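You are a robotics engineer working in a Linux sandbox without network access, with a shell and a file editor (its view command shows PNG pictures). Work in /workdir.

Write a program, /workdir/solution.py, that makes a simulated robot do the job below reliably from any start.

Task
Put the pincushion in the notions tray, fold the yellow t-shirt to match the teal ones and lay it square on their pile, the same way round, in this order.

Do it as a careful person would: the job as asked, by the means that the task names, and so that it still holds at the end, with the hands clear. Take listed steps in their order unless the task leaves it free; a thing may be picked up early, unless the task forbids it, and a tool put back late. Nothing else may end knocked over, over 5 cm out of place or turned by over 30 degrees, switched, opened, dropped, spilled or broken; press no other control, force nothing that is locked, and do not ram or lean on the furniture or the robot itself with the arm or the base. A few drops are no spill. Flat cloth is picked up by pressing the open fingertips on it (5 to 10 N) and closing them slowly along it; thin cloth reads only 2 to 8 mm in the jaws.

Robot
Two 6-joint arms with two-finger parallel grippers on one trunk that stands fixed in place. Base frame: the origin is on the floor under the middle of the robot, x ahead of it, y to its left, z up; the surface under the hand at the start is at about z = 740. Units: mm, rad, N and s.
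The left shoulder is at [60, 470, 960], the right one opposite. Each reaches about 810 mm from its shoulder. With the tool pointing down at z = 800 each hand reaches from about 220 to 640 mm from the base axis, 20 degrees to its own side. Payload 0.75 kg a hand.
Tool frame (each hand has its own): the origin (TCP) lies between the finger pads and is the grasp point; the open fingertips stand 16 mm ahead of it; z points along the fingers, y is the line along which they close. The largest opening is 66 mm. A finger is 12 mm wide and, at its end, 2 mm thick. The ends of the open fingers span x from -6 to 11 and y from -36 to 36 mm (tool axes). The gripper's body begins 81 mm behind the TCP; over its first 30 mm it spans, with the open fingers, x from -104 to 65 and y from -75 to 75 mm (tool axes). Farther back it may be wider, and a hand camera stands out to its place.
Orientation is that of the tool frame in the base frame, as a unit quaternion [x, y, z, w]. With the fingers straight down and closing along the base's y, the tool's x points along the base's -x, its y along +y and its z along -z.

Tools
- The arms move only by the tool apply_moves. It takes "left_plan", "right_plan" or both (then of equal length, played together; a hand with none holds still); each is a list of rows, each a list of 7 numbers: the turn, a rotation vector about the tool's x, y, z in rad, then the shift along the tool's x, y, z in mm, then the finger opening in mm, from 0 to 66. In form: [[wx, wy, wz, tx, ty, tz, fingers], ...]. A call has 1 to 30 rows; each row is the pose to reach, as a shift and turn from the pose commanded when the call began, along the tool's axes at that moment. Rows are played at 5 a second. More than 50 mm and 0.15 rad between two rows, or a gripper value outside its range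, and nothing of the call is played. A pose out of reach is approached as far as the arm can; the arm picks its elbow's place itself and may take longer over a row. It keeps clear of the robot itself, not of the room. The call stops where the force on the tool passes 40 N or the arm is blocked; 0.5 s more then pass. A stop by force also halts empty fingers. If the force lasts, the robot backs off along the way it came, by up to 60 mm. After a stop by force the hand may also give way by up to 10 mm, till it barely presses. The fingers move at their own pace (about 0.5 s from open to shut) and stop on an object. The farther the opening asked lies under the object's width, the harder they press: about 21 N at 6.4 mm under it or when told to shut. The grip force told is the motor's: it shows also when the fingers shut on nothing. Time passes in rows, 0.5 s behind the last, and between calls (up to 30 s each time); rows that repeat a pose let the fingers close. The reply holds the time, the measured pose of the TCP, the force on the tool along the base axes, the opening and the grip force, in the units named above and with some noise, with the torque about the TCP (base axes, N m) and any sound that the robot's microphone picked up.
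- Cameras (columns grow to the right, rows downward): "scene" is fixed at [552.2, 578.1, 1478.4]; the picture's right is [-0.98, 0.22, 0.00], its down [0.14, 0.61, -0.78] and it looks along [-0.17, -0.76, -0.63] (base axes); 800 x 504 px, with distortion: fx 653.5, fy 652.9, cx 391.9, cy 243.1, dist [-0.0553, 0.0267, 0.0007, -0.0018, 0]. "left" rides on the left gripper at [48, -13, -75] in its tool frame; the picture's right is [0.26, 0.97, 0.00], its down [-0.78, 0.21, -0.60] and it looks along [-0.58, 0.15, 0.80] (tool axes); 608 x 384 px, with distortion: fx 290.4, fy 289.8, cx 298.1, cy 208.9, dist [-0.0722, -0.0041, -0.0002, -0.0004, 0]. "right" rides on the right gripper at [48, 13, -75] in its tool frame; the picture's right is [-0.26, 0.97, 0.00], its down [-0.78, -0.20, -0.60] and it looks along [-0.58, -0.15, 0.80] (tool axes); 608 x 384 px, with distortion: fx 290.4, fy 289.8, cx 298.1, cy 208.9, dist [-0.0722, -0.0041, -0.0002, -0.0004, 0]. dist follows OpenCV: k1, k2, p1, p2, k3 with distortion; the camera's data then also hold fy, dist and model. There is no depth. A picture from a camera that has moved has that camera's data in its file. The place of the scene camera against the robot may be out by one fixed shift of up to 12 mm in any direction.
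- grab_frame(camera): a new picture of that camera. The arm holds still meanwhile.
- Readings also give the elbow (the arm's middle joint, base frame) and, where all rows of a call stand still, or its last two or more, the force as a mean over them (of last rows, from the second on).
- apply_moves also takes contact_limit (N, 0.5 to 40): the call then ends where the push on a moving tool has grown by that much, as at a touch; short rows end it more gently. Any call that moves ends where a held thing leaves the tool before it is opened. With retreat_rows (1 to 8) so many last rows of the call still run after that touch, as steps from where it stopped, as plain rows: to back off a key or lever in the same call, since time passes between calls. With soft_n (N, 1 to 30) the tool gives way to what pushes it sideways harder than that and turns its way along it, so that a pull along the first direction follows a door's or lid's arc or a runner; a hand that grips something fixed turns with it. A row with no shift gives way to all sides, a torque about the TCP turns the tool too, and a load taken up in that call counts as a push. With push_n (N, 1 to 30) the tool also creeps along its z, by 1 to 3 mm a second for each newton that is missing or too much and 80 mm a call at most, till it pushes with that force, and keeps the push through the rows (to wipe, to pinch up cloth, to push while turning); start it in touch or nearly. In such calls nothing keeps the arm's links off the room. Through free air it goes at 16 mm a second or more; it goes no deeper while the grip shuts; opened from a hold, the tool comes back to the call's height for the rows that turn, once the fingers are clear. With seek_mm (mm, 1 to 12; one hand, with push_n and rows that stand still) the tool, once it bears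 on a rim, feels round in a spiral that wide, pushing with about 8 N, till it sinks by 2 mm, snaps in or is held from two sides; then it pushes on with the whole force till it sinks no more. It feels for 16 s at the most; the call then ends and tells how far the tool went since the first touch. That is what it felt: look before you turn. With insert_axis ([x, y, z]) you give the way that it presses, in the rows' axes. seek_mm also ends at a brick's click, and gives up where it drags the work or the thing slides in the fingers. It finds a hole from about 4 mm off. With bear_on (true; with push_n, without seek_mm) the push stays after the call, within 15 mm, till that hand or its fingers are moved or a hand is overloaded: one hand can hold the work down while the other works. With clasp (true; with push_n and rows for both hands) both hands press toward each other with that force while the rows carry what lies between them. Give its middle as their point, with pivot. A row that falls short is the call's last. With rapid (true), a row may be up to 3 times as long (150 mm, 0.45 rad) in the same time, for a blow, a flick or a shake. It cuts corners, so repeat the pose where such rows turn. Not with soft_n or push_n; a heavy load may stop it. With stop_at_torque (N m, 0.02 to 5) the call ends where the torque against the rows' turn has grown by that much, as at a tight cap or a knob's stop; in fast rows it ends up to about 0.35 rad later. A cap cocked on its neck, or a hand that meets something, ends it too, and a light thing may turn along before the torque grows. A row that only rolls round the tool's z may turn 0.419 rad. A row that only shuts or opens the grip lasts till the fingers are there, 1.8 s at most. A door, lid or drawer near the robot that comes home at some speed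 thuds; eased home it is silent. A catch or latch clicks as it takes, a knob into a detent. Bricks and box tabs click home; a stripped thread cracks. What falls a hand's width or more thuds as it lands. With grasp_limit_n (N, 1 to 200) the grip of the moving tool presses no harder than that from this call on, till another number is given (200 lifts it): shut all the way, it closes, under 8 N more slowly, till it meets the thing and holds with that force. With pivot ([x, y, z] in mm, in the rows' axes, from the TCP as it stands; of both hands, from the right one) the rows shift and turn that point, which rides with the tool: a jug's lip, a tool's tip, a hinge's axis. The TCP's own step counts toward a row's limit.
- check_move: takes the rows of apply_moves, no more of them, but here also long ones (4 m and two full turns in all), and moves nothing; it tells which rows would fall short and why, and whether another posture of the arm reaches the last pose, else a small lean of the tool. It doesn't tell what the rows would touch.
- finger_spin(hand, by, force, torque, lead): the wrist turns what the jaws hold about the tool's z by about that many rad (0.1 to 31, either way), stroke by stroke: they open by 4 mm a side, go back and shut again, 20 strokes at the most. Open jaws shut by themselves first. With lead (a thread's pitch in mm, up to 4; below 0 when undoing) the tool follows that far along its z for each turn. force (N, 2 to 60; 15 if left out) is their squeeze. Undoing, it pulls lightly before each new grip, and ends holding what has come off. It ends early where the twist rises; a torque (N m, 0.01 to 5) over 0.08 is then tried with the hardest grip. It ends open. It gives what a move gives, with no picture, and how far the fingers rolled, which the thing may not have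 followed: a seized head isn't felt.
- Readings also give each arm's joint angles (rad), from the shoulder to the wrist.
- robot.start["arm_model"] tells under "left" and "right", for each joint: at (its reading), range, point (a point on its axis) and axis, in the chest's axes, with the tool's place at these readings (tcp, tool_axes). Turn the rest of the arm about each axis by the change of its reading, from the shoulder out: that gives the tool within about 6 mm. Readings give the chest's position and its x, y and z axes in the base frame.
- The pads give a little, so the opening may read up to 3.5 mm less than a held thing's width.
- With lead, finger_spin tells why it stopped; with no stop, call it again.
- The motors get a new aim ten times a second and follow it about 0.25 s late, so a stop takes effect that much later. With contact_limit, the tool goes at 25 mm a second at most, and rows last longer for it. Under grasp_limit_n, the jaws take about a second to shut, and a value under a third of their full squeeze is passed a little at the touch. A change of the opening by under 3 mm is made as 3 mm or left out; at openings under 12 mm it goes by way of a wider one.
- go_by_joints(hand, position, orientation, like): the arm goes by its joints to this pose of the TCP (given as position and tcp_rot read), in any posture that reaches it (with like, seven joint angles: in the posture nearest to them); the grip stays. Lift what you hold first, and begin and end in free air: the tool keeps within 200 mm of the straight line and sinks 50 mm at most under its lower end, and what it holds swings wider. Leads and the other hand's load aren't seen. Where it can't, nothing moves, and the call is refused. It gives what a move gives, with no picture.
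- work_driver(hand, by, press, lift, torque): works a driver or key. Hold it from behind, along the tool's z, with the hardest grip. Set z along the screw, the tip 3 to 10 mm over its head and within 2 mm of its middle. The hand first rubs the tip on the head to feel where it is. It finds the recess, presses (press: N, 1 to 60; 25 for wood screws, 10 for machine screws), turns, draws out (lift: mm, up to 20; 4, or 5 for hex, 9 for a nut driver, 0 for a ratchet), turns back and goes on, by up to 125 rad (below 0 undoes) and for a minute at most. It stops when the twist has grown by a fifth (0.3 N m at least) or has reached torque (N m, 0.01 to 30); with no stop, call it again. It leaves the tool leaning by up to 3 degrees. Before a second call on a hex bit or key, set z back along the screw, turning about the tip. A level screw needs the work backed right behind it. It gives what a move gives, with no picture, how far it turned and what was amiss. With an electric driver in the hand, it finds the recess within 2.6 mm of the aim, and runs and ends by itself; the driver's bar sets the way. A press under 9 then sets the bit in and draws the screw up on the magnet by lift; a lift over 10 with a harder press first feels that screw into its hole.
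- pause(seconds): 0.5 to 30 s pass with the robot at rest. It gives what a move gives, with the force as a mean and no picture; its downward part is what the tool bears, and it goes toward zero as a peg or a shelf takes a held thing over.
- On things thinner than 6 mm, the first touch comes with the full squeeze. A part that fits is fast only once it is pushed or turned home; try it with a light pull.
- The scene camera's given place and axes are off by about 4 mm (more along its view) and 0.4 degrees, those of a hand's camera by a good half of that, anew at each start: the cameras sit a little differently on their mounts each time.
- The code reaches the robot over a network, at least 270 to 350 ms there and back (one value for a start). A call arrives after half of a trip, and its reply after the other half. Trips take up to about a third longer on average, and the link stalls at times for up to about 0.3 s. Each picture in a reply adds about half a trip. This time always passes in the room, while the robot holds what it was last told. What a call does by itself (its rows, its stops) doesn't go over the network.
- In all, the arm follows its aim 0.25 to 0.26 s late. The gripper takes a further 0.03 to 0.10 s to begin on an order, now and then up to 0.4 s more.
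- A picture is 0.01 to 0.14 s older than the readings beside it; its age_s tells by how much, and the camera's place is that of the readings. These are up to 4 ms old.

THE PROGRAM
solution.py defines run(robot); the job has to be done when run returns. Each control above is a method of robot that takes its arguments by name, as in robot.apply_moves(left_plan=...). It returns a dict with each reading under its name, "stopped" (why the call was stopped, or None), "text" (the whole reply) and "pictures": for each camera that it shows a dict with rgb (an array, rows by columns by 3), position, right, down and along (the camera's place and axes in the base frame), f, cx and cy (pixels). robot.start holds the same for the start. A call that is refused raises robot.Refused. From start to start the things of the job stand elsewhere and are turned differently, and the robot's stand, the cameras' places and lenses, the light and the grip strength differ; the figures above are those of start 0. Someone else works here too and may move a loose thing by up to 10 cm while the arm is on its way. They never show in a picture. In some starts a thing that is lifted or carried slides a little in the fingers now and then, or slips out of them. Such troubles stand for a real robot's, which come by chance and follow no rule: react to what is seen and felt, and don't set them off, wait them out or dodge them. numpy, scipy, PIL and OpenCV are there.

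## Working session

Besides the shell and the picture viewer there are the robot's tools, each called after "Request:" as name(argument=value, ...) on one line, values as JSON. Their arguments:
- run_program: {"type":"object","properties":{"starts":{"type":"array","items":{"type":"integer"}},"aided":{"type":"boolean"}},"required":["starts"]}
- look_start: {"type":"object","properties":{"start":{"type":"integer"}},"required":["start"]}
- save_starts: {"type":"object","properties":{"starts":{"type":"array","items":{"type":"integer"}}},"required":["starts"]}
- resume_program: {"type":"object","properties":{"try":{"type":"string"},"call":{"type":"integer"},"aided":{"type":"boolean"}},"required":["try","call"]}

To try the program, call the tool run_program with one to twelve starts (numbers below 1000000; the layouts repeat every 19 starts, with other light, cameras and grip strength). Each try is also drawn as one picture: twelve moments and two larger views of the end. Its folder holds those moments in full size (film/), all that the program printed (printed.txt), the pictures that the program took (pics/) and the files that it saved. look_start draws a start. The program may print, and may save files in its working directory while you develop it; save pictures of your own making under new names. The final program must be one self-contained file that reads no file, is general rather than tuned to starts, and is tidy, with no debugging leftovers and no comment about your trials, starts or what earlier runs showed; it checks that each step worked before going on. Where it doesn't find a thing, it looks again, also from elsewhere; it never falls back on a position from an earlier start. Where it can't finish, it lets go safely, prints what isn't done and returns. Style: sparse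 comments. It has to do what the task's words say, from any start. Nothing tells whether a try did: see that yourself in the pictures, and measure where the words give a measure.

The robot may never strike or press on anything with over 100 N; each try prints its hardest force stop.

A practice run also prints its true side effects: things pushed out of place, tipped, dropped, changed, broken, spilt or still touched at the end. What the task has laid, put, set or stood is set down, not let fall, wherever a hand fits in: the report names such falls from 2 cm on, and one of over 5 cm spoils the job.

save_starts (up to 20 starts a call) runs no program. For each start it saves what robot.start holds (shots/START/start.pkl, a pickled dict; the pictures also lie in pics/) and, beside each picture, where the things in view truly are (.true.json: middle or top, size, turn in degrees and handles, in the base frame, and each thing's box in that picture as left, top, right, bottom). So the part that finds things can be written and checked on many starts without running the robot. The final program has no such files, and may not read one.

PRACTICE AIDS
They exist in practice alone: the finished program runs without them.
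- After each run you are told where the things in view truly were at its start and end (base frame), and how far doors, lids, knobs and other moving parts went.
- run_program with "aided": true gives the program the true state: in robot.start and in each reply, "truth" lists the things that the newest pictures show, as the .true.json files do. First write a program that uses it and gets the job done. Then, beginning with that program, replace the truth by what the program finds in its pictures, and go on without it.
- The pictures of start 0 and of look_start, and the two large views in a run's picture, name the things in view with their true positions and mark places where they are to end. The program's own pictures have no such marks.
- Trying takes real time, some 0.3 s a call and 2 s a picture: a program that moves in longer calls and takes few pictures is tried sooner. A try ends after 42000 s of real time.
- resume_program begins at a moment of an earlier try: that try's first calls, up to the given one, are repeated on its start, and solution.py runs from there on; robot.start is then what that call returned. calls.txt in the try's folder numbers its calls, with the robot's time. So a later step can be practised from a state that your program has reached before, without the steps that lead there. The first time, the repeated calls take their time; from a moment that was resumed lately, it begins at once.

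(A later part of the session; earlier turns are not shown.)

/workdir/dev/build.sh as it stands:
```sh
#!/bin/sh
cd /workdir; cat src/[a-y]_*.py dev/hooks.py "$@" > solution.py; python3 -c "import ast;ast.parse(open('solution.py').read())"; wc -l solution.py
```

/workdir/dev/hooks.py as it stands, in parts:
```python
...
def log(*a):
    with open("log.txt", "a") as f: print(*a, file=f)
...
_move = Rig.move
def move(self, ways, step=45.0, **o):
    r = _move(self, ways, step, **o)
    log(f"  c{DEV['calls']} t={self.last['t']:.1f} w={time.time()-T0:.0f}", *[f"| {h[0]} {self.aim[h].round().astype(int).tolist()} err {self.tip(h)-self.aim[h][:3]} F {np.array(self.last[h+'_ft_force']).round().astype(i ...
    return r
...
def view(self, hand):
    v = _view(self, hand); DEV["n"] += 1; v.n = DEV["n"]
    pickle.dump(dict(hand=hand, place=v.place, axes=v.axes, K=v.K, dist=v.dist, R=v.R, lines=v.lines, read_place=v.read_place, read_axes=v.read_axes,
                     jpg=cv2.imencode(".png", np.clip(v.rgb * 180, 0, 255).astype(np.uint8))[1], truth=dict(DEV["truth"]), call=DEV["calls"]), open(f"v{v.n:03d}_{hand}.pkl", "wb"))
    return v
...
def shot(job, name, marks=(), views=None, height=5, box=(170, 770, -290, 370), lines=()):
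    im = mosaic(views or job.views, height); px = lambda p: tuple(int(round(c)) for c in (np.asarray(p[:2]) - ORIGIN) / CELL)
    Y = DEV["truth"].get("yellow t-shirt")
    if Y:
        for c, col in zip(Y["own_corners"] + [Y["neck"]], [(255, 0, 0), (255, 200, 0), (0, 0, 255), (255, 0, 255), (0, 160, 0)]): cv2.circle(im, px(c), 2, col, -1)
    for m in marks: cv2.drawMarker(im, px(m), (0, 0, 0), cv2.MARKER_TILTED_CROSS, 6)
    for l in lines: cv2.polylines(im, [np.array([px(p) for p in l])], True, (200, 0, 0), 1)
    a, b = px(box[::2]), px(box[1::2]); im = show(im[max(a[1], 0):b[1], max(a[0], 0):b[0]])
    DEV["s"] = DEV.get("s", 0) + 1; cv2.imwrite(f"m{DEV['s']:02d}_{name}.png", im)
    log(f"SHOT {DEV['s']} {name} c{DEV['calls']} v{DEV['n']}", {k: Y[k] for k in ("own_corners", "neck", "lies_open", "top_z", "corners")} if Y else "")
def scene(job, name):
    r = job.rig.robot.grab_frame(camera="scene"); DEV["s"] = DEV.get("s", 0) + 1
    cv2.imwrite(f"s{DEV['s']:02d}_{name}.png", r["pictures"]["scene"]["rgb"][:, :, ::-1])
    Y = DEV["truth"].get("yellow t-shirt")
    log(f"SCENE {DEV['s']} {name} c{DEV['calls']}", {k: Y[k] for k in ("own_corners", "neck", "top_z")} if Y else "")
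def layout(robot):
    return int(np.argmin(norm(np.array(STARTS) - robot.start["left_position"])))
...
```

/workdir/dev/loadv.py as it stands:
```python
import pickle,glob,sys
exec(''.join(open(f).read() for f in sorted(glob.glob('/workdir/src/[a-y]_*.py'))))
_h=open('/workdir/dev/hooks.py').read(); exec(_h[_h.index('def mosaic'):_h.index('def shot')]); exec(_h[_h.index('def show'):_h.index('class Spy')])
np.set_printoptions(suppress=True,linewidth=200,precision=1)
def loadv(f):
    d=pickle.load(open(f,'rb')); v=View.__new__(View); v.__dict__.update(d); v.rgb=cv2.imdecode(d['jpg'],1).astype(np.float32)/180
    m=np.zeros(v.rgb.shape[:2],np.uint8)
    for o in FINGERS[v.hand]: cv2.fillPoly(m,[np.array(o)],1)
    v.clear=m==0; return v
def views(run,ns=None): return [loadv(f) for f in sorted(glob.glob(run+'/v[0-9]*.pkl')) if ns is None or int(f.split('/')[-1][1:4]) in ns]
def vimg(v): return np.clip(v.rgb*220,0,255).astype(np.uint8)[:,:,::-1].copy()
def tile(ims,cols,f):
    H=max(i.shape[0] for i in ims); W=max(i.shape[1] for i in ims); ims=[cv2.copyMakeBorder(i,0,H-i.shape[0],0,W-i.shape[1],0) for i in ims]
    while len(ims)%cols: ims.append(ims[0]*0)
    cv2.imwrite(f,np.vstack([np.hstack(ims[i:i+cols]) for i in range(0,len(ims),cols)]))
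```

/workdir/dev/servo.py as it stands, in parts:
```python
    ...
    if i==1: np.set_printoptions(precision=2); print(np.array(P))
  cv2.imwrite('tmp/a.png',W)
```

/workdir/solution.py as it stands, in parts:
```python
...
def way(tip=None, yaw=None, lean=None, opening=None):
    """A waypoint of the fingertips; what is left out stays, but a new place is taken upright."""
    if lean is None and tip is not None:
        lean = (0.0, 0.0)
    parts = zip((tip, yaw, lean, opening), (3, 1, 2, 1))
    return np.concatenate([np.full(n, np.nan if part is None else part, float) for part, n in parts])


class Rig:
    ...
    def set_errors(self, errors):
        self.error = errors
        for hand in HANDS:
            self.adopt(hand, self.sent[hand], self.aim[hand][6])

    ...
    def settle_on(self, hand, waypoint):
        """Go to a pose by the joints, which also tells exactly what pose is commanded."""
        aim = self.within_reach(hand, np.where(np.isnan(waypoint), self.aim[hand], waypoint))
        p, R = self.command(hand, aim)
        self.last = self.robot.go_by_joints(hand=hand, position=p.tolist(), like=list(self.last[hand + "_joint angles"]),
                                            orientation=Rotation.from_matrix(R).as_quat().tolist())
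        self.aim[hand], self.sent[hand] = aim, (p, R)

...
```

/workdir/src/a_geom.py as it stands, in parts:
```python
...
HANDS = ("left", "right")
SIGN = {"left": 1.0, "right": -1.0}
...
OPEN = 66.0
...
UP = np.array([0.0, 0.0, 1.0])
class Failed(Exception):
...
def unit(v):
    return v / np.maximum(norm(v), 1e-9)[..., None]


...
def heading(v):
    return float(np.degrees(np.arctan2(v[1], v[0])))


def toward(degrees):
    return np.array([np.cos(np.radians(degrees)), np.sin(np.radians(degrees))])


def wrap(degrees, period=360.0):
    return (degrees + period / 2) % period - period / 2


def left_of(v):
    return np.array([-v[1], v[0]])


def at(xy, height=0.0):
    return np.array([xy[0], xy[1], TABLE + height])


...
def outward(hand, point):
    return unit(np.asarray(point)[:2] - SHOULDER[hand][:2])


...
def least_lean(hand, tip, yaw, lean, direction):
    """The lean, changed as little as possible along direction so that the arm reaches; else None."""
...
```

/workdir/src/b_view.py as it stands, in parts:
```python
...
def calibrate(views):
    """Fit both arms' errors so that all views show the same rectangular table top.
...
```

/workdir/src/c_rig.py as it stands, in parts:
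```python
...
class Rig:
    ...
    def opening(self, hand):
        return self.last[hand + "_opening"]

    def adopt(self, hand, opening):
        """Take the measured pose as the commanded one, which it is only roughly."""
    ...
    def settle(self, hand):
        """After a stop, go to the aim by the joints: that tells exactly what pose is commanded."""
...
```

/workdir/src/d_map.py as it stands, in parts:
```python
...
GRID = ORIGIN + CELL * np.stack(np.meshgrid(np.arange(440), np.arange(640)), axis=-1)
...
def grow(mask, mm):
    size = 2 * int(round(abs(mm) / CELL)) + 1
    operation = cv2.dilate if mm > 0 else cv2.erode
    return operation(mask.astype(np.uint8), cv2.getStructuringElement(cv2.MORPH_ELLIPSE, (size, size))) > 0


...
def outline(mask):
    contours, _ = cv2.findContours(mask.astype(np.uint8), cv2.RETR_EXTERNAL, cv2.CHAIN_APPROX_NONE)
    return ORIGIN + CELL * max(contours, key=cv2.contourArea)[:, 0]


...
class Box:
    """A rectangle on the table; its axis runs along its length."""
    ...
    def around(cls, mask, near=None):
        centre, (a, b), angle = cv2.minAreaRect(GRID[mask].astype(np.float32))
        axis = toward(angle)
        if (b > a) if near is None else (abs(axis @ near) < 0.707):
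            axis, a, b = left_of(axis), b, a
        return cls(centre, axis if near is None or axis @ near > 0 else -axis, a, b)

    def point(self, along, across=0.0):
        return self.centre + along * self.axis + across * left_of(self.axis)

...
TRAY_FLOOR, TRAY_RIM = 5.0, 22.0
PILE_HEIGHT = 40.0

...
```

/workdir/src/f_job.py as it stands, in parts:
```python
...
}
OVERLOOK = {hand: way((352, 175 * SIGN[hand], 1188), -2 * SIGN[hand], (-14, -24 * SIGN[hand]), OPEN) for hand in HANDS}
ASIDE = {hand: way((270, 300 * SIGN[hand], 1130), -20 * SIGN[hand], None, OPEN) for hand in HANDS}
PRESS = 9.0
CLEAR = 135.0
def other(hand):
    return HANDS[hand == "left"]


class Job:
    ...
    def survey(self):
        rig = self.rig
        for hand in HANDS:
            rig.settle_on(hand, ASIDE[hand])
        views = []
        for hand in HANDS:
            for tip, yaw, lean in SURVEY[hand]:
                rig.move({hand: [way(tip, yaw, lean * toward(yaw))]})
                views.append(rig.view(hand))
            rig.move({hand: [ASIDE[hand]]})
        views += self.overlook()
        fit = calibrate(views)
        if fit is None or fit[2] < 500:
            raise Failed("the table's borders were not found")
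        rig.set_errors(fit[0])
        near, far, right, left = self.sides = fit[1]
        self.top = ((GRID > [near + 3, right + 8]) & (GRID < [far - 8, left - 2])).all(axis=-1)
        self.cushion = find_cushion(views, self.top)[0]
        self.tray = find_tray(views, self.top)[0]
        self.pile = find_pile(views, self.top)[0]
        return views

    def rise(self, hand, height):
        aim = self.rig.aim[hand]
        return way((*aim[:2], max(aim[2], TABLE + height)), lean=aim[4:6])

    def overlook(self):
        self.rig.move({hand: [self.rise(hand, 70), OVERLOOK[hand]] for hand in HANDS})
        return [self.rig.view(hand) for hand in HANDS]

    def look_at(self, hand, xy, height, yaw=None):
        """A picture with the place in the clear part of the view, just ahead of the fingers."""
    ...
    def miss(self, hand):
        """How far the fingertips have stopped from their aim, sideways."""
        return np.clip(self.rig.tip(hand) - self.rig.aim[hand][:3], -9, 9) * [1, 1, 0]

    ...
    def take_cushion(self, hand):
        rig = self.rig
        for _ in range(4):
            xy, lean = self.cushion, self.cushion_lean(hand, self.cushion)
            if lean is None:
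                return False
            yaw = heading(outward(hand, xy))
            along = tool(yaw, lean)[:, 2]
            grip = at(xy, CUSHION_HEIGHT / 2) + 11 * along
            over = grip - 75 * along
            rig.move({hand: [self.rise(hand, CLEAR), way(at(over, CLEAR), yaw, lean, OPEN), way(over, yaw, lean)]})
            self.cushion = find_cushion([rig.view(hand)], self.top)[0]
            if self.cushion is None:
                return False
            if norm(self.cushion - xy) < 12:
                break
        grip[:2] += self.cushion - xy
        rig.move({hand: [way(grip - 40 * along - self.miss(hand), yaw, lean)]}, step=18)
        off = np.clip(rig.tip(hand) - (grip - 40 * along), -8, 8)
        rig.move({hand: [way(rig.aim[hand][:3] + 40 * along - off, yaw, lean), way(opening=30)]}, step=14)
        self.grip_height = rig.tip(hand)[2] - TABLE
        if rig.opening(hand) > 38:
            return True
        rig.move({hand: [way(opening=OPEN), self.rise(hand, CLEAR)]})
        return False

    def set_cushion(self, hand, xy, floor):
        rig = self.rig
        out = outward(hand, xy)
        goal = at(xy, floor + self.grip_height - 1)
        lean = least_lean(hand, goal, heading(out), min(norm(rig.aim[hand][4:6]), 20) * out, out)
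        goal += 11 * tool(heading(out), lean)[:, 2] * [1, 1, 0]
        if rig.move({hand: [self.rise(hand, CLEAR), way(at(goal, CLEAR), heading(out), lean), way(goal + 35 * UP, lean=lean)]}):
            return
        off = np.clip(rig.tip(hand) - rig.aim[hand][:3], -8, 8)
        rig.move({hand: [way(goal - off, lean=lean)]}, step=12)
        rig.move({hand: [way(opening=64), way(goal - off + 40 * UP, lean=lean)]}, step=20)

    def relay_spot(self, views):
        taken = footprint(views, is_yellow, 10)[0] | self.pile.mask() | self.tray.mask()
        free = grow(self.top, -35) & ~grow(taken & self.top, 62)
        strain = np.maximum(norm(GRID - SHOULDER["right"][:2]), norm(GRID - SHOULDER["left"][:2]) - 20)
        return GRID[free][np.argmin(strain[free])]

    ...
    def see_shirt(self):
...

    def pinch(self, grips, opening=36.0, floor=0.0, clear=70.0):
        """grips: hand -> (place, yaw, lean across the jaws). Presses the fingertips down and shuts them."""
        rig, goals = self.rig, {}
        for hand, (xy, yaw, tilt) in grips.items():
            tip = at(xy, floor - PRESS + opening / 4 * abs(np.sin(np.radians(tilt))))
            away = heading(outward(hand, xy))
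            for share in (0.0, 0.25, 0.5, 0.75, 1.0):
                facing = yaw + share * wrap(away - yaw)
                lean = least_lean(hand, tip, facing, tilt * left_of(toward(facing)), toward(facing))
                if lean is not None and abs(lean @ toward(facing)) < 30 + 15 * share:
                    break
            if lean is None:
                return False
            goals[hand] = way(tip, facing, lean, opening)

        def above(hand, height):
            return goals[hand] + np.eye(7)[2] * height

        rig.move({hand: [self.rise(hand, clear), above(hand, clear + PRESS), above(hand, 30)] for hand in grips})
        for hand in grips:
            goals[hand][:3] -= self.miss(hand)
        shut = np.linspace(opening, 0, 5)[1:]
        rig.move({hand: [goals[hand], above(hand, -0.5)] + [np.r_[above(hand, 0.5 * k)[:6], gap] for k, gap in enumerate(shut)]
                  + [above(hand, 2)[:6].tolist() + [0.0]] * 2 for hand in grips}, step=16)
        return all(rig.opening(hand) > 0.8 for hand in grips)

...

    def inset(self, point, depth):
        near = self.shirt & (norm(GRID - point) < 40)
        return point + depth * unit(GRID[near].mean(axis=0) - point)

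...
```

```bash
cd /workdir; python3 - <<'E'
s=open('src/f_job.py').read()
s=s.replace('''OVERLOOK = {hand: way((352, 175 * SIGN[hand], 1188), -2 * SIGN[hand], (-14, -24 * SIGN[hand]), OPEN) for hand in HANDS}
ASIDE = {hand: way((270, 300 * SIGN[hand], 1130), -20 * SIGN[hand], None, OPEN) for hand in HANDS}
PRESS = 9.0''','''OVERLOOK = {"left": way((329, 178, 1137), -3, (-18, -11), OPEN), "right": way((345, -142, 1150), -19, (-19, 21), OPEN)}
ASIDE = {hand: way((260, 260 * SIGN[hand], 1100), -30 * SIGN[hand], None, OPEN) for hand in HANDS}
PRESS = 10.0''')
s=s.replace('''        for hand in HANDS:
            rig.settle_on(hand, ASIDE[hand])
        views = []''','''        rig.move({hand: [ASIDE[hand]] for hand in HANDS})
        for hand in HANDS:
            rig.settle(hand)
        views = []''')
s=s.replace('''        rig.set_errors(fit[0])
        near, far, right, left = self.sides = fit[1]
        self.top = ((GRID > [near + 3, right + 8]) & (GRID < [far - 8, left - 2])).all(axis=-1)
''','''        self.set_table(*fit[:2])
''')
s=s.replace('''    def rise(self, hand, height):''','''    def set_table(self, errors, sides):
        near, far, right, left = self.sides = sides
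        self.rig.error, self.rig.shelf = errors, np.array([near + 270, left])
        self.top = ((GRID > [near + 3, right + 8]) & (GRID < [far - 8, left - 2])).all(axis=-1)

    def rise(self, hand, height):''')
s=s.replace('''        self.rig.move({hand: [self.rise(hand, 70), OVERLOOK[hand]] for hand in HANDS})
''','''        self.rig.move({hand: [self.rise(hand, 70), OVERLOOK[hand]] for hand in HANDS})
        for hand in HANDS:
            self.rig.settle(hand)
''')
s=s.replace('''        rig.move({hand: [way(grip - 40 * along - self.miss(hand), yaw, lean)]}, step=18)
        off = np.clip(rig.tip(hand) - (grip - 40 * along), -8, 8)
        rig.move({hand: [way(rig.aim[hand][:3] + 40 * along - off, yaw, lean), way(opening=30)]}, step=14)
''','''        rig.move({hand: [way(grip - 40 * along, yaw, lean, step=20), way(grip, yaw, lean, step=8), way(opening=30)]})
''')
s=s.replace('''        off = np.clip(rig.tip(hand) - rig.aim[hand][:3], -8, 8)
        rig.move({hand: [way(goal - off, lean=lean)]}, step=12)
        rig.move({hand: [way(opening=64), way(goal - off + 40 * UP, lean=lean)]}, step=20)
''','''        off = np.clip(rig.tip(hand) - rig.aim[hand][:3], -8, 8)
        rig.move({hand: [way(goal - off, lean=lean, step=7)]})
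        rig.move({hand: [way(opening=64), way(goal - off + 40 * UP, lean=lean, step=20)]})
''')
s=s.replace("free = grow(self.top, -35) & ~grow(taken & self.top, 62)","free = grow(self.top, -35) & ~grow(taken & self.top, 62) & (GRID[..., 0] > 285)")
a=s.index('    def pinch('); b=s.index('    def inset(')
s=s[:a]+'''    def grip(self, hand, xy, yaw, opening=30.0, tilt=0.0, floor=0.0):
        """A pose with both fingertips on the cloth, turned from yaw only as far as reach demands."""
        tip = at(xy, floor + opening / 2 * abs(np.sin(np.radians(tilt))))
        away = heading(outward(hand, xy))
        for share in np.linspace(0, 1, 9):
            facing = yaw + share * wrap(away - yaw)
            lean = least_lean(hand, tip, facing, tilt * left_of(toward(facing)), toward(facing))
            if lean is not None and abs(lean @ toward(facing)) < 24 + 24 * share:
                return way(tip, facing, lean, opening)
        raise Failed(f"the {hand} hand can't reach the cloth at {np.round(xy)}")

    def pinch(self, grips, clear=60.0):
        """Press the open fingertips down and shut them along the cloth."""
        rig = self.rig

        def pose(hand, height, step, gap=1.0):
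            grip = grips[hand]
            shift = np.append(0.5 * min(height, 0) * outward(hand, grip), height)
            return way(grip[:3] + shift, grip[3], grip[4:6], gap * grip[6], step)

        rig.move({hand: [self.rise(hand, clear), pose(hand, clear, 45), pose(hand, 22, 20)] for hand in grips})
        rig.move({hand: [pose(hand, -PRESS, 5)] + [pose(hand, 0.4 * k - PRESS, 5, gap)
                                                   for k, gap in enumerate((1, 0.8, 0.6, 0.4, 0, 0, 0))]
                  for hand in grips})
        return all(0.8 < rig.opening(hand) < 20 for hand in grips)

    def release(self, hands, opening=30.0):
        aims = self.rig.aim
        self.rig.move({hand: [way(aims[hand][:3] + lift * UP, lean=aims[hand][4:6], opening=opening, step=20)
                              for lift in (1, 2, 4, 50)] for hand in hands})

'''+s[b:]
open('src/f_job.py','w').write(s)
s=open('src/d_map.py').read().replace("PILE_HEIGHT = 40.0","PILE_HEIGHT = 22.0"); open('src/d_map.py','w').write(s)
s=open('dev/hooks.py').read()
s=s.replace('''def move(self, ways, step=45.0, **o):
    r = _move(self, ways, step, **o)''','''def move(self, ways, **o):
    r = _move(self, ways, **o)
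    odd = [l for l in self.last["text"].split("\\n") if l and not l.startswith(("t:", "left_", "right_", "chest", "left joints allow", "right joints allow", "stop"))]
    if odd: log("  TEXT", odd)''')
s=s.replace('''    DEV["s"] = DEV.get("s", 0) + 1; cv2.imwrite(f"m{DEV['s']:02d}_{name}.png", im)''','''    DEV["s"] = DEV.get("s", 0) + 1; cv2.imwrite(f"m{DEV['s']:02d}_{name}.png", im)
    pickle.dump(dict(error=job.rig.error, sides=job.sides, pile=job.pile and vars(job.pile), tray=job.tray and vars(job.tray)), open("state.pkl", "wb"))''')
s=s.replace('''def layout(robot):''','''def hand_pic(job, hand, name):
    v = job.rig.view(hand); DEV["s"] = DEV.get("s", 0) + 1
    cv2.imwrite(f"s{DEV['s']:02d}_{name}.png", np.clip(v.rgb * 220, 0, 255).astype(np.uint8)[:, :, ::-1])
def restore(job):
    import base64; S = pickle.loads(base64.b64decode(STATE)); job.set_table(S["error"], S["sides"])
    job.pile, job.tray = Box(**S["pile"]), Box(**S["tray"])
    for h in HANDS: job.rig.adopt(h, job.rig.opening(h))
def layout(robot):''')
open('dev/hooks.py','w').write(s)
E
cat > dev/state.py <<'E'
import sys,os,base64
exec(open('/workdir/dev/loadv.py').read())
run=sys.argv[1]
if os.path.exists(run+'/state.pkl'): b=open(run+'/state.pkl','rb').read()
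else:
    V=views(run,range(1,14)); e,s,_=calibrate(V); T=V[-1].truth; t=T['teal_top']; r=T['notions tray']
    b=pickle.dumps(dict(error=e,sides=s,pile=dict(centre=np.array(t['centre'][:2]),axis=toward(t['yaw']+90),length=199,width=180),tray=dict(centre=np.array(r['top'][:2]),axis=toward(r['yaw']),length=170,width=110))); print(s,e)
open('/workdir/tmp/state.py','w').write(f'STATE = {base64.b64encode(b)!r}\n')
E
python3 dev/state.py runs/006_start14
cat > dev/x3.py <<'E'
def own(): return np.array(DEV["truth"]["yellow t-shirt"]["own_corners"])[:, :2]
def frame(job):
    C = own(); hem = (C[0] + C[1]) / 2; u = left_of(unit(C[0] - C[1])); u = u * np.sign(u @ (GRID[job.shirt].mean(axis=0) - hem))
    v = left_of(u) * np.sign(left_of(u)[1]); o = (outline(job.shirt) - hem) @ np.array([u, v]).T
    band = o[(o[:, 0] > 80) & (o[:, 0] < 180)]; mid = (np.median(band[band[:, 1] > 0, 1]) + np.median(band[band[:, 1] < 0, 1])) / 2
    u0 = np.median(o[(abs(o[:, 1]) < 100) & (o[:, 0] < 80), 0]); return hem + mid * v + u0 * u, u, v
def experiment(job, L):
    rig = job.rig; restore(job); job.see_shirt(); shot(job, "flat")
    hem, u, v = frame(job); W = lambda a, b: hem + a * u + b * v; loc = lambda P: (P - hem) @ np.array([u, v]).T
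    yaw0 = heading(-left_of(v)); F = 84
    for h in HANDS:
        sg = SIGN[h]; o = loc(outline(job.shirt)); line = o[abs(o[:, 1] - sg * F) < 4]
        ends = [line[:, 0].min() + 12, line[:, 0].max() - 18]; ws = (o[:, 1] * sg).max() - F
        far = int(u[0] > 0); U = {h: ends[far], other(h): ends[1 - far]}; log("side", U, ws)
        log("pinch", job.pinch({k: job.grip(k, W(U[k], sg * F), yaw0) for k in HANDS}))
        T = {k: U[k] + 4 * np.sign(U[k] - 190) for k in HANDS}
        P = lambda k, dv, z, step=30: way(at(W(T[k], sg * (F - dv)), z), step=step)
        rig.move({k: [job.rise(k, 12), P(k, ws / 2, ws * .8), P(k, ws + 40, ws + 15)] for k in HANDS}); scene(job, "apex")
        rig.move({k: [P(k, 70, 42), P(k, 25, 18), P(k, 0, 10)] for k in HANDS}); scene(job, "down")
        job.release(HANDS); job.see_shirt(); shot(job, "side_" + h)
E
dev/build.sh tmp/state.py dev/x3.py
```

```text
[ 222.4  885.8 -632.6  364.2] {'left': array([ 0. ,  0. , -0. , -0. ,  0. ,  0. , -0. ,  0. , -0. , -1.1,  2.8,  1. ]), 'right': array([ 0. , -0. ,  0. , -0. , -0. , -0. ,  0. , -0. , -0. ,  0.1,  0.4, -1. ])}
907 solution.py
```

Request:
resume_program(try="006_start14", call=104, aided=true)

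```text
start 14: the program ran to its end; ended at 263 s after 25 calls; force stops 0; side effects: none; picture: runs/008_start14/film.png
truly, at the start (base frame, mm): pincushion middle [427.0, 165.0, 756.0], turned -106.0 degrees; notions tray top [609.0, -320.0, 745.0], turned -62.0 degrees; yellow t-shirt middle [494.0, -9.0, 770.0], its own corners (two of the hem, then the upper outer ends) [[439.0, -27.0, 741.0], [449.0, 36.0, 741.0], [471.0, 86.0, 741.0], [539.0, -24.0, 741.0]], the middle of its top edge [479.0, 42.0, 772.0], 22% lying open; folded teal t-shirt middle [375.0, -326.0, 770.0], turned -102.0 degrees; folded teal t-shirt middle [366.0, -332.0, 750.0], turned -104.0 degrees
truly, at the end (base frame, mm): pincushion middle [589.0, -311.0, 761.0], turned 177.0 degrees; notions tray top [609.0, -320.0, 745.0], turned -62.0 degrees; yellow t-shirt middle [448.0, -1.0, 748.0], its own corners (two of the hem, then the upper outer ends) [[645.0, 53.0, 742.0], [638.0, -94.0, 742.0], [372.0, -97.0, 741.0], [356.0, 89.0, 746.0]], the middle of its top edge [273.0, -5.0, 742.0], 59% lying open; folded teal t-shirt middle [375.0, -326.0, 770.0], turned -102.0 degrees
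wall 1079 t 261.8
```

```bash
cd /workdir; cut -c1-230 runs/008_start14/log.txt; cat > dev/res.py <<'E'
import sys,glob,cv2,numpy as np
# res.py run_dir [cols] [crop x0,y0,x1,y1 for scene pics] [height]
run=sys.argv[1]; cols=int(sys.argv[2]) if len(sys.argv)>2 else 4; crop=list(map(int,sys.argv[3].split(','))) if len(sys.argv)>3 and sys.argv[3]!='-' else None; H=int(sys.argv[4]) if len(sys.argv)>4 else 400
ims=[]
for f in sorted(glob.glob(f'runs/{run}/[ms][0-9]*.png'),key=lambda f:f.split('/')[-1][1:]):
    im=cv2.imread(f)
    if im.shape[1]==800 and crop: im=im[crop[1]:crop[3],crop[0]:crop[2]]
    if f.split('/')[-1][0]=='m' and im.shape[1]==330: im=im[20:,40:310]
    s=H/im.shape[0]; im=cv2.resize(im,None,fx=s,fy=s,interpolation=cv2.INTER_CUBIC if s>1 else cv2.INTER_AREA)[:H]; cv2.putText(im,f.split('/')[-1][1:-4],(3,14),0,0.5,(0,160,0),1); ims.append(im)
rows=[np.hstack(ims[i:i+cols]) for i in range(0,len(ims),cols)]; W=max(r.shape[1] for r in rows)
cv2.imwrite('tmp/a.png',np.vstack([cv2.copyMakeBorder(r,0,0,0,W-r.shape[1],0) for r in rows]))
E
python3 dev/res.py 008_start14 4 - 340
```

```text
  c1 t=217.4 w=803 | l [329, 178, 1137, -3, -18, -11, 66] err [-6.   1.6 14.6] F [ 8 -7  7] op 65.6 | r [345, -142, 1150, -19, -19, 21, 66] err [-3.2 -2.6 14.6] F [1 1 4] op 64.0 
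SHOT 1 flat c5 v2 {'own_corners': [[633.0, 150.0, 747.0], [641.0, -111.0, 745.0], [359.0, -153.0, 741.0], [361.0, 154.0, 748.0]], 'neck': [271.0, -9.0, 742.0], 'lies_open': 0.91, 'top_z': 768.0, 'corners': [[643.0, -122.0, 750.0],
side {'left': np.float64(13.822898679361721), 'right': np.float64(344.2053720462947)} 98.74559260601754
  c6 t=225.1 w=810 | l [630, 91, 762, -12, 29, -6, 30] err [ 0.5 -2.  -0.1] F [-11   9   3] op 30.4 | r [300, 80, 762, 2, 7, 0, 30] err [-2.4  2.9  1.2] F [ -4 -14   2] op 30.4 
  c7 t=228.8 w=844 | l [627, 93, 732, -12, 29, -6, 0] err [ 5.1 -4.7 13.5] F [-10   7   8] op 3.6 | r [298, 77, 732, 2, 7, 0, 0] err [ 2.4  6.8 12.6] F [-2 -5 11] op 3.6 
pinch True
  c8 t=231.4 w=877 | l [638, -48, 854, -12, 45, -40, 0] err [-4.1 -2.3 -2.8] F [-12  11   3] op 3.6 | r [300, -58, 854, 2, 0, 0, 0] err [1.3 0.6 0.2] F [4 8 0] op 3.6 
SCENE 2 apex c9 {'own_corners': [[649.0, -39.0, 817.0], [644.0, -113.0, 745.0], [359.0, -151.0, 741.0], [359.0, -10.0, 749.0]], 'neck': [272.0, -58.0, 780.0], 'top_z': 866.0}
  c10 t=234.5 w=904 | l [634, 91, 750, -12, 23, -15, 0] err [-0.5  1.  -0.4] F [ 14 -10  -3] op 3.6 | r [296, 80, 750, 2, 1, 3, 0] err [ 1.7 -2.1  1.8] F [ -6 -14   3] op 3.6 
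SCENE 3 down c11 {'own_corners': [[649.0, 53.0, 741.0], [647.0, -108.0, 744.0], [360.0, -151.0, 741.0], [357.0, 89.0, 746.0]], 'neck': [273.0, 7.0, 742.0], 'top_z': 770.0}
  c12 t=237.5 w=935 | l [634, 91, 800, -12, 23, -15, 30] err [1.8 1.1 2.7] F [ 4 -4 -3] op 29.6 | r [296, 80, 800, 2, 2, 4, 30] err [-0.5 -0.   1.1] F [ 6 12 -3] op 29.6 
  c13 t=240.8 w=937 | l [329, 178, 1137, -3, -18, -11, 66] err [-1.3  1.4 -0.1] F [ 0  2 -5] op 65.6 | r [345, -142, 1150, -19, -19, 21, 66] err [ 0.6 -1.8  1. ] F [-9 -5 -8] op 65.6 
SHOT 4 side_left c15 v4 {'own_corners': [[645.0, 53.0, 741.0], [646.0, -108.0, 745.0], [360.0, -151.0, 741.0], [357.0, 90.0, 746.0]], 'neck': [272.0, 5.0, 742.0], 'lies_open': 0.71, 'top_z': 769.0, 'corners': [[645.0, -110.0, 756.
side {'right': np.float64(8.974600931311295), 'left': np.float64(341.11103983426887)} 91.92121141563382
  c16 t=246.1 w=944 | l [308, -87, 762, 2, 17, 1, 30] err [-3.7 -1.2  0.4] F [-5 13  2] op 29.6 | r [640, -77, 762, 18, 31, 10, 30] err [-0.3 -0.4  1. ] F [-9 -8  2] op 29.6 
  c17 t=249.8 w=992 | l [307, -84, 732, 2, 17, 1, 0] err [ 0.1 -4.4  9.4] F [-3 11  8] op 4.4 | r [637, -79, 732, 18, 31, 10, 0] err [ 6.9  4.3 17. ] F [-7 -5 10] op 4.0 
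pinch True
  c18 t=252.4 w=1023 | l [300, 44, 847, 2, 0, 0, 0] err [ 1.3  1.5 -0. ] F [ 4 -9 -2] op 4.0 | r [633, 48, 847, 18, 43, 39, 0] err [-2.2  2.  -0.4] F [-12 -11   2] op 4.0 
SCENE 5 apex c19 {'own_corners': [[646.0, 53.0, 742.0], [631.0, 51.0, 817.0], [342.0, -26.0, 747.0], [356.0, 89.0, 746.0]], 'neck': [271.0, 28.0, 768.0], 'top_z': 858.0}
  c20 t=255.1 w=1050 | l [304, -88, 750, 2, 2, -5, 0] err [ 1.   1.3 -0.6] F [-6 14  3] op 4.0 | r [644, -77, 750, 18, 27, 18, 0] err [-0.8  0.4  1. ] F [13  9 -3] op 4.0 
SCENE 6 down c21 {'own_corners': [[646.0, 53.0, 742.0], [637.0, -81.0, 741.0], [372.0, -97.0, 741.0], [356.0, 89.0, 746.0]], 'neck': [273.0, -6.0, 742.0], 'top_z': 770.0}
  c22 t=258.2 w=1074 | l [304, -88, 800, 2, 2, -5, 30] err [-0.7  0.4  0.3] F [  7 -16  -1] op 30.4 | r [644, -77, 800, 18, 27, 18, 30] err [ 0.7 -0.4  3. ] F [-2 -2 -4] op 30.0 
  c23 t=261.8 w=1077 | l [329, 178, 1137, -3, -18, -11, 66] err [ 0.1 -0.4 -6.2] F [-3  1 -4] op 66.0 | r [345, -142, 1150, -19, -19, 21, 66] err [-0.9 -0.   1.1] F [-1 -1 -4] op 66.0 
SHOT 7 side_right c25 v6 {'own_corners': [[645.0, 53.0, 742.0], [638.0, -94.0, 742.0], [372.0, -97.0, 741.0], [356.0, 89.0, 746.0]], 'neck': [273.0, -5.0, 742.0], 'lies_open': 0.59, 'top_z': 770.0, 'corners': [[639.0, -105.0, 742.
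```

View /workdir/tmp/a.png

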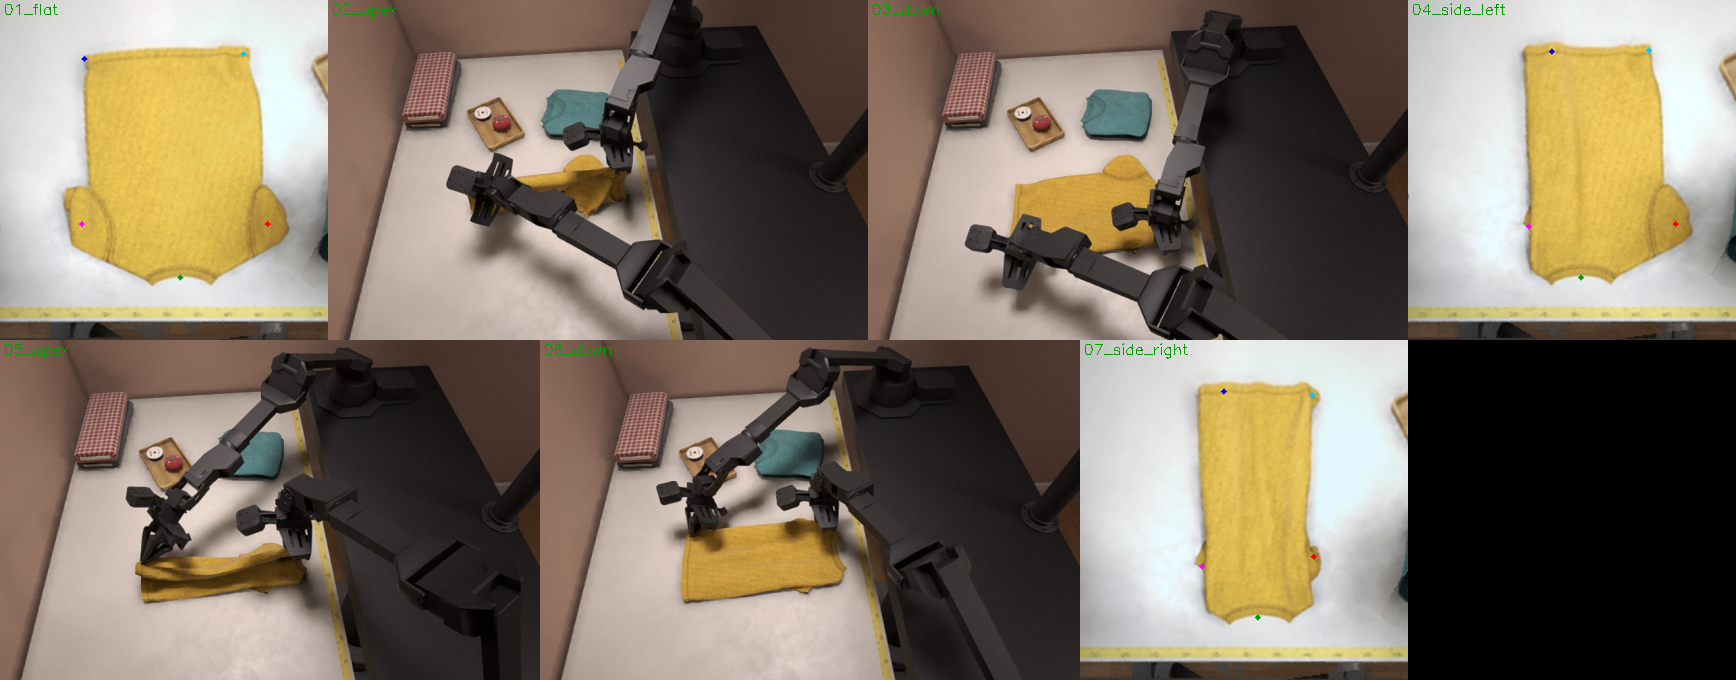

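```bash
cd /workdir; tail -3 runs/008_start14/calls.txt; cat > dev/x3.py <<'E'
def own(): return np.array(DEV["truth"]["yellow t-shirt"]["own_corners"])[:, :2]
def frame(job):
    C = own(); hem = (C[0] + C[1]) / 2; u = left_of(unit(C[0] - C[1])); u = u * np.sign(u @ (GRID[job.shirt].mean(axis=0) - hem))
    v = left_of(u) * np.sign(left_of(u)[1]); o = (outline(job.shirt) - hem) @ np.array([u, v]).T
    band = o[(o[:, 0] > 80) & (o[:, 0] < 180)]; mid = (np.median(band[band[:, 1] > 0, 1]) + np.median(band[band[:, 1] < 0, 1])) / 2
    u0 = np.median(o[(abs(o[:, 1]) < 70) & (o[:, 0] < 80), 0]); return hem + mid * v + u0 * u, u, v
def sides(job):
    rig = job.rig; hem, u, v = frame(job); W = lambda a, b: hem + a * u + b * v; loc = lambda P: (P - hem) @ np.array([u, v]).T
    yaw0 = heading(-left_of(v)); F = 79
    for h in HANDS:
        sg = SIGN[h]; o = loc(outline(job.shirt)); line = o[abs(o[:, 1] - sg * F) < 4]
        ends = [line[:, 0].min() + 12, line[:, 0].max() - 18]
        far = int(u[0] > 0); U = {h: ends[far], other(h): ends[1 - far]}; log("side", U)
        log("pinch", job.pinch({k: job.grip(k, W(U[k], sg * F), yaw0, 26) for k in HANDS}))
        T = {k: U[k] + 4 * np.sign(U[k] - 190) for k in HANDS}
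        P = lambda k, dv, z, step=30: way(at(W(T[k], sg * (F - dv)), z), step=step)
        rig.move({k: [job.rise(k, 12), P(k, 40, 90), P(k, 130, 185), P(k, 150, 150)] for k in HANDS}); scene(job, "apex")
        rig.move({k: [P(k, 80, 45), P(k, 45, 22), P(k, 0, 11)] for k in HANDS})
        job.release(HANDS); job.see_shirt(); shot(job, "side_" + h)
def half(job):
    rig = job.rig; hem, u, v = frame(job); W = lambda a, b: hem + a * u + b * v; o = (outline(job.shirt) - hem) @ np.array([u, v]).T
    M = o[:, 0].max() - 197; band = o[abs(o[:, 0] - M) < 15, 1]; V = {"left": band.max() - 14, "right": band.min() + 14}; log("half", M, V)
    log("pinch", job.pinch({k: job.grip(k, W(M, V[k]), heading(SIGN[k] * v), 34) for k in HANDS}))
    P = lambda k, du, z, step=30: way(at(W(M + du, V[k] + 3 * SIGN[k]), z), step=step)
    rig.move({k: [job.rise(k, 12), P(k, 50, 130), P(k, 150, 215)] for k in HANDS}); scene(job, "apex")
    rig.move({k: [P(k, 140, 170), P(k, 10, 40), P(k, -25, 18)] for k in HANDS})
    job.release(HANDS); job.see_shirt(); shot(job, "half")
    return u
def end_shot(job):
    job.views = [job.look_at("right", job.pile.centre, 300, yaw) for yaw in (0, 50)]; c = job.pile.centre
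    shot(job, "end", height=50, box=(c[0] - 170, c[0] + 170, c[1] - 170, c[1] + 170), lines=[[job.pile.point(a * 99.5, b * 90) for a, b in ((1, 1), (1, -1), (-1, -1), (-1, 1))]])
    scene(job, "end")
def transfer_mid(job, u):
    rig = job.rig; B = Box.around(job.shirt, near=u); log("packet", vars(B)); rig.move({"left": [ASIDE["left"]]})
    grip = B.point(-B.length / 2 + 16); yaw = heading(B.axis) % 180 - 90; yaw += 180 * (yaw < 0)
    log("pinch", job.pinch({"right": job.grip("right", grip, yaw, 40)}))
    d = job.pile.axis; end = job.pile.point(-99 + 12); yaw1 = wrap(rig.aim["right"][3] + heading(d) - heading(B.axis)); log("yaw", yaw, yaw1)
    rig.move({"right": [job.rise("right", 15), way(at(grip + 50 * B.axis, 130), step=30), way(at(grip + 130 * B.axis, 265), step=30)]}); scene(job, "up")
    rig.move({"right": [way(at(end + 195 * d, 265), yaw1, step=30)]}); scene(job, "over")
    rig.move({"right": [way(at(end + 185 * d, 215), step=20), way(at(end + 30 * d, 75), step=25), way(at(end, 58), step=20)]}); scene(job, "down"); job.release(["right"], 40)
    end_shot(job)
E
cat > tmp/e.py <<'E'
def experiment(job, L):
    restore(job); job.see_shirt(); sides(job); u = half(job); transfer_mid(job, u)
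E
dev/build.sh tmp/state.py dev/x3.py tmp/e.py
```

```text
127 261.8 s apply_moves
128 262.2 s grab_frame
129 262.8 s grab_frame
930 solution.py
```

Request:
resume_program(try="006_start14", call=104, aided=true)

```text
start 14: the program ran to its end; ended at 324 s after 47 calls; force stops 0; side effects: none; picture: runs/009_start14/film.png
truly, at the start (base frame, mm): pincushion middle [427.0, 165.0, 756.0], turned -106.0 degrees; notions tray top [609.0, -320.0, 745.0], turned -62.0 degrees; yellow t-shirt middle [494.0, -9.0, 770.0], its own corners (two of the hem, then the upper outer ends) [[439.0, -27.0, 741.0], [449.0, 36.0, 741.0], [471.0, 86.0, 741.0], [539.0, -24.0, 741.0]], the middle of its top edge [479.0, 42.0, 772.0], 22% lying open; folded teal t-shirt middle [375.0, -326.0, 770.0], turned -102.0 degrees; folded teal t-shirt middle [366.0, -332.0, 750.0], turned -104.0 degrees
truly, at the end (base frame, mm): pincushion middle [589.0, -311.0, 761.0], turned 177.0 degrees; notions tray top [609.0, -320.0, 745.0], turned -62.0 degrees; yellow t-shirt middle [385.0, -335.0, 794.0], its own corners (two of the hem, then the upper outer ends) [[439.0, -256.0, 786.0], [381.0, -302.0, 792.0], [387.0, -293.0, 785.0], [485.0, -395.0, 747.0]], the middle of its top edge [411.0, -254.0, 805.0], 31% lying open; folded teal t-shirt middle [375.0, -326.0, 770.0], turned -102.0 degrees; folded teal t-shirt middle [366.0, -332.0, 750.0], turned -104.0 degrees; notions tray middle [609.0, -320.0, 751.0], turned -62.0 degrees; binding reel middle [645.0, -357.0, 753.0], turned -77.0 degrees
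wall 840 t 322.1
```

```bash
cd /workdir; tail -22 runs/009_start14/log.txt | cut -c1-210; python3 dev/res.py 009_start14 5 100,40,560,440 370
```

```text
SCENE 5 apex c27 {'own_corners': [[347.0, 147.0, 793.0], [340.0, -60.0, 759.0], [313.0, -54.0, 799.0], [329.0, 55.0, 799.0]], 'neck': [295.0, -16.0, 791.0], 'top_z': 966.0}
  c28 t=279.3 w=476 | l [492, 60, 758, 86, 1, -1, 0] err [-2.   1.4 -0.3] F [-12  10   2] op 4.0 | r [482, -70, 758, -94, 0, 0, 0] err [-1.2  0.   2. ] F [-11  -8   3] op 3.2 
  c29 t=281.4 w=501 | l [492, 60, 808, 86, 2, -2, 30] err [1.1 0.3 1. ] F [ 2 -1 -4] op 30.0 | r [482, -70, 808, -94, 0, 0, 30] err [-0.2 -0.6  0.3] F [-1  0 -4] op 30.0 
  c30 t=285.6 w=504 | l [329, 178, 1137, -3, -18, -11, 66] err [-0.8  0.8  1.2] F [-1  0 -5] op 66.0 | r [345, -142, 1150, -19, -19, 21, 66] err [-2.  -1.2  1.9] F [-1  1 -4] op 66.0 
SHOT 6 half c32 v8 {'own_corners': [[390.0, 170.0, 751.0], [339.0, -61.0, 742.0], [340.0, -61.0, 748.0], [342.0, 59.0, 748.0]], 'neck': [313.0, -12.0, 742.0], 'lies_open': 0.37, 'top_z': 782.0, 'corners': [[487
packet {'centre': array([392.5,   1.5]), 'axis': array([-0.7,  0.7]), 'length': 241.8305206298828, 'width': 251.73001098632812}
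  c33 t=289.2 w=509 | l [260, 260, 1100, -30, 0, 0, 66] err [-0.3 -0.1 -0.4] F [ 4 -5  4] op 66.0 
  c34 t=293.9 w=517 | r [467, -73, 762, 45, 0, 0, 40] err [-0.5  0.4  0.1] F [1 1 2] op 41.2 
  c35 t=297.6 w=575 | r [464, -75, 732, 45, 0, 0, 0] err [-0.2 12.7 16.8] F [-8 -6 13] op 7.2 
pinch True
yaw 45.0 -102.0
  c36 t=300.9 w=622 | r [375, 19, 1005, 45, 8, 12, 0] err [-2.5 -0.6 -0.6] F [ 2  2 -3] op 6.0 
SCENE 7 up c37 {'own_corners': [[420.0, 9.0, 742.0], [394.0, -12.0, 848.0], [367.0, -8.0, 882.0], [405.0, 103.0, 749.0]], 'neck': [284.0, -2.0, 886.0], 'top_z': 1030.0}
  c38 t=307.0 w=711 | r [481, -348, 1005, -102, 0, 0, 0] err [-0.8 -0.6 -2.2] F [-7 -2 -4] op 5.6 
SCENE 8 over c39 {'own_corners': [[461.0, -261.0, 781.0], [437.0, -313.0, 845.0], [452.0, -311.0, 886.0], [505.0, -381.0, 747.0]], 'neck': [519.0, -277.0, 882.0], 'top_z': 1027.0}
  c40 t=311.4 w=784 | r [290, -308, 798, -102, 0, 0, 0] err [ 2.4 -1.7 -0.8] F [2 0 4] op 5.6 
SCENE 9 down c41 {'own_corners': [[438.0, -256.0, 788.0], [379.0, -302.0, 793.0], [387.0, -293.0, 784.0], [486.0, -395.0, 747.0]], 'neck': [403.0, -255.0, 803.0], 'top_z': 832.0}
  c42 t=314.2 w=830 | r [290, -308, 848, -102, 0, 0, 40] err [ 0.8  0.3 -0.7] F [ 0  0 -4] op 39.6 
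  c43 t=318.5 w=834 | r [285, -326, 1040, 0, -12, 0, 66] err [ 0.1  1.4 -0.3] F [-6 -2 -3] op 64.0 
  c45 t=322.1 w=837 | r [317, -395, 1040, 50, -8, -9, 66] err [ 1.1 -0.2  0.3] F [1 2 0] op 64.0 
SHOT 10 end c46 v10 {'own_corners': [[439.0, -256.0, 786.0], [381.0, -302.0, 792.0], [387.0, -293.0, 785.0], [485.0, -395.0, 747.0]], 'neck': [411.0, -254.0, 805.0], 'lies_open': 0.31, 'top_z': 835.0, 'corners'
SCENE 11 end c47 {'own_corners': [[439.0, -256.0, 786.0], [381.0, -302.0, 792.0], [387.0, -293.0, 785.0], [485.0, -395.0, 747.0]], 'neck': [411.0, -254.0, 805.0], 'top_z': 835.0}
```

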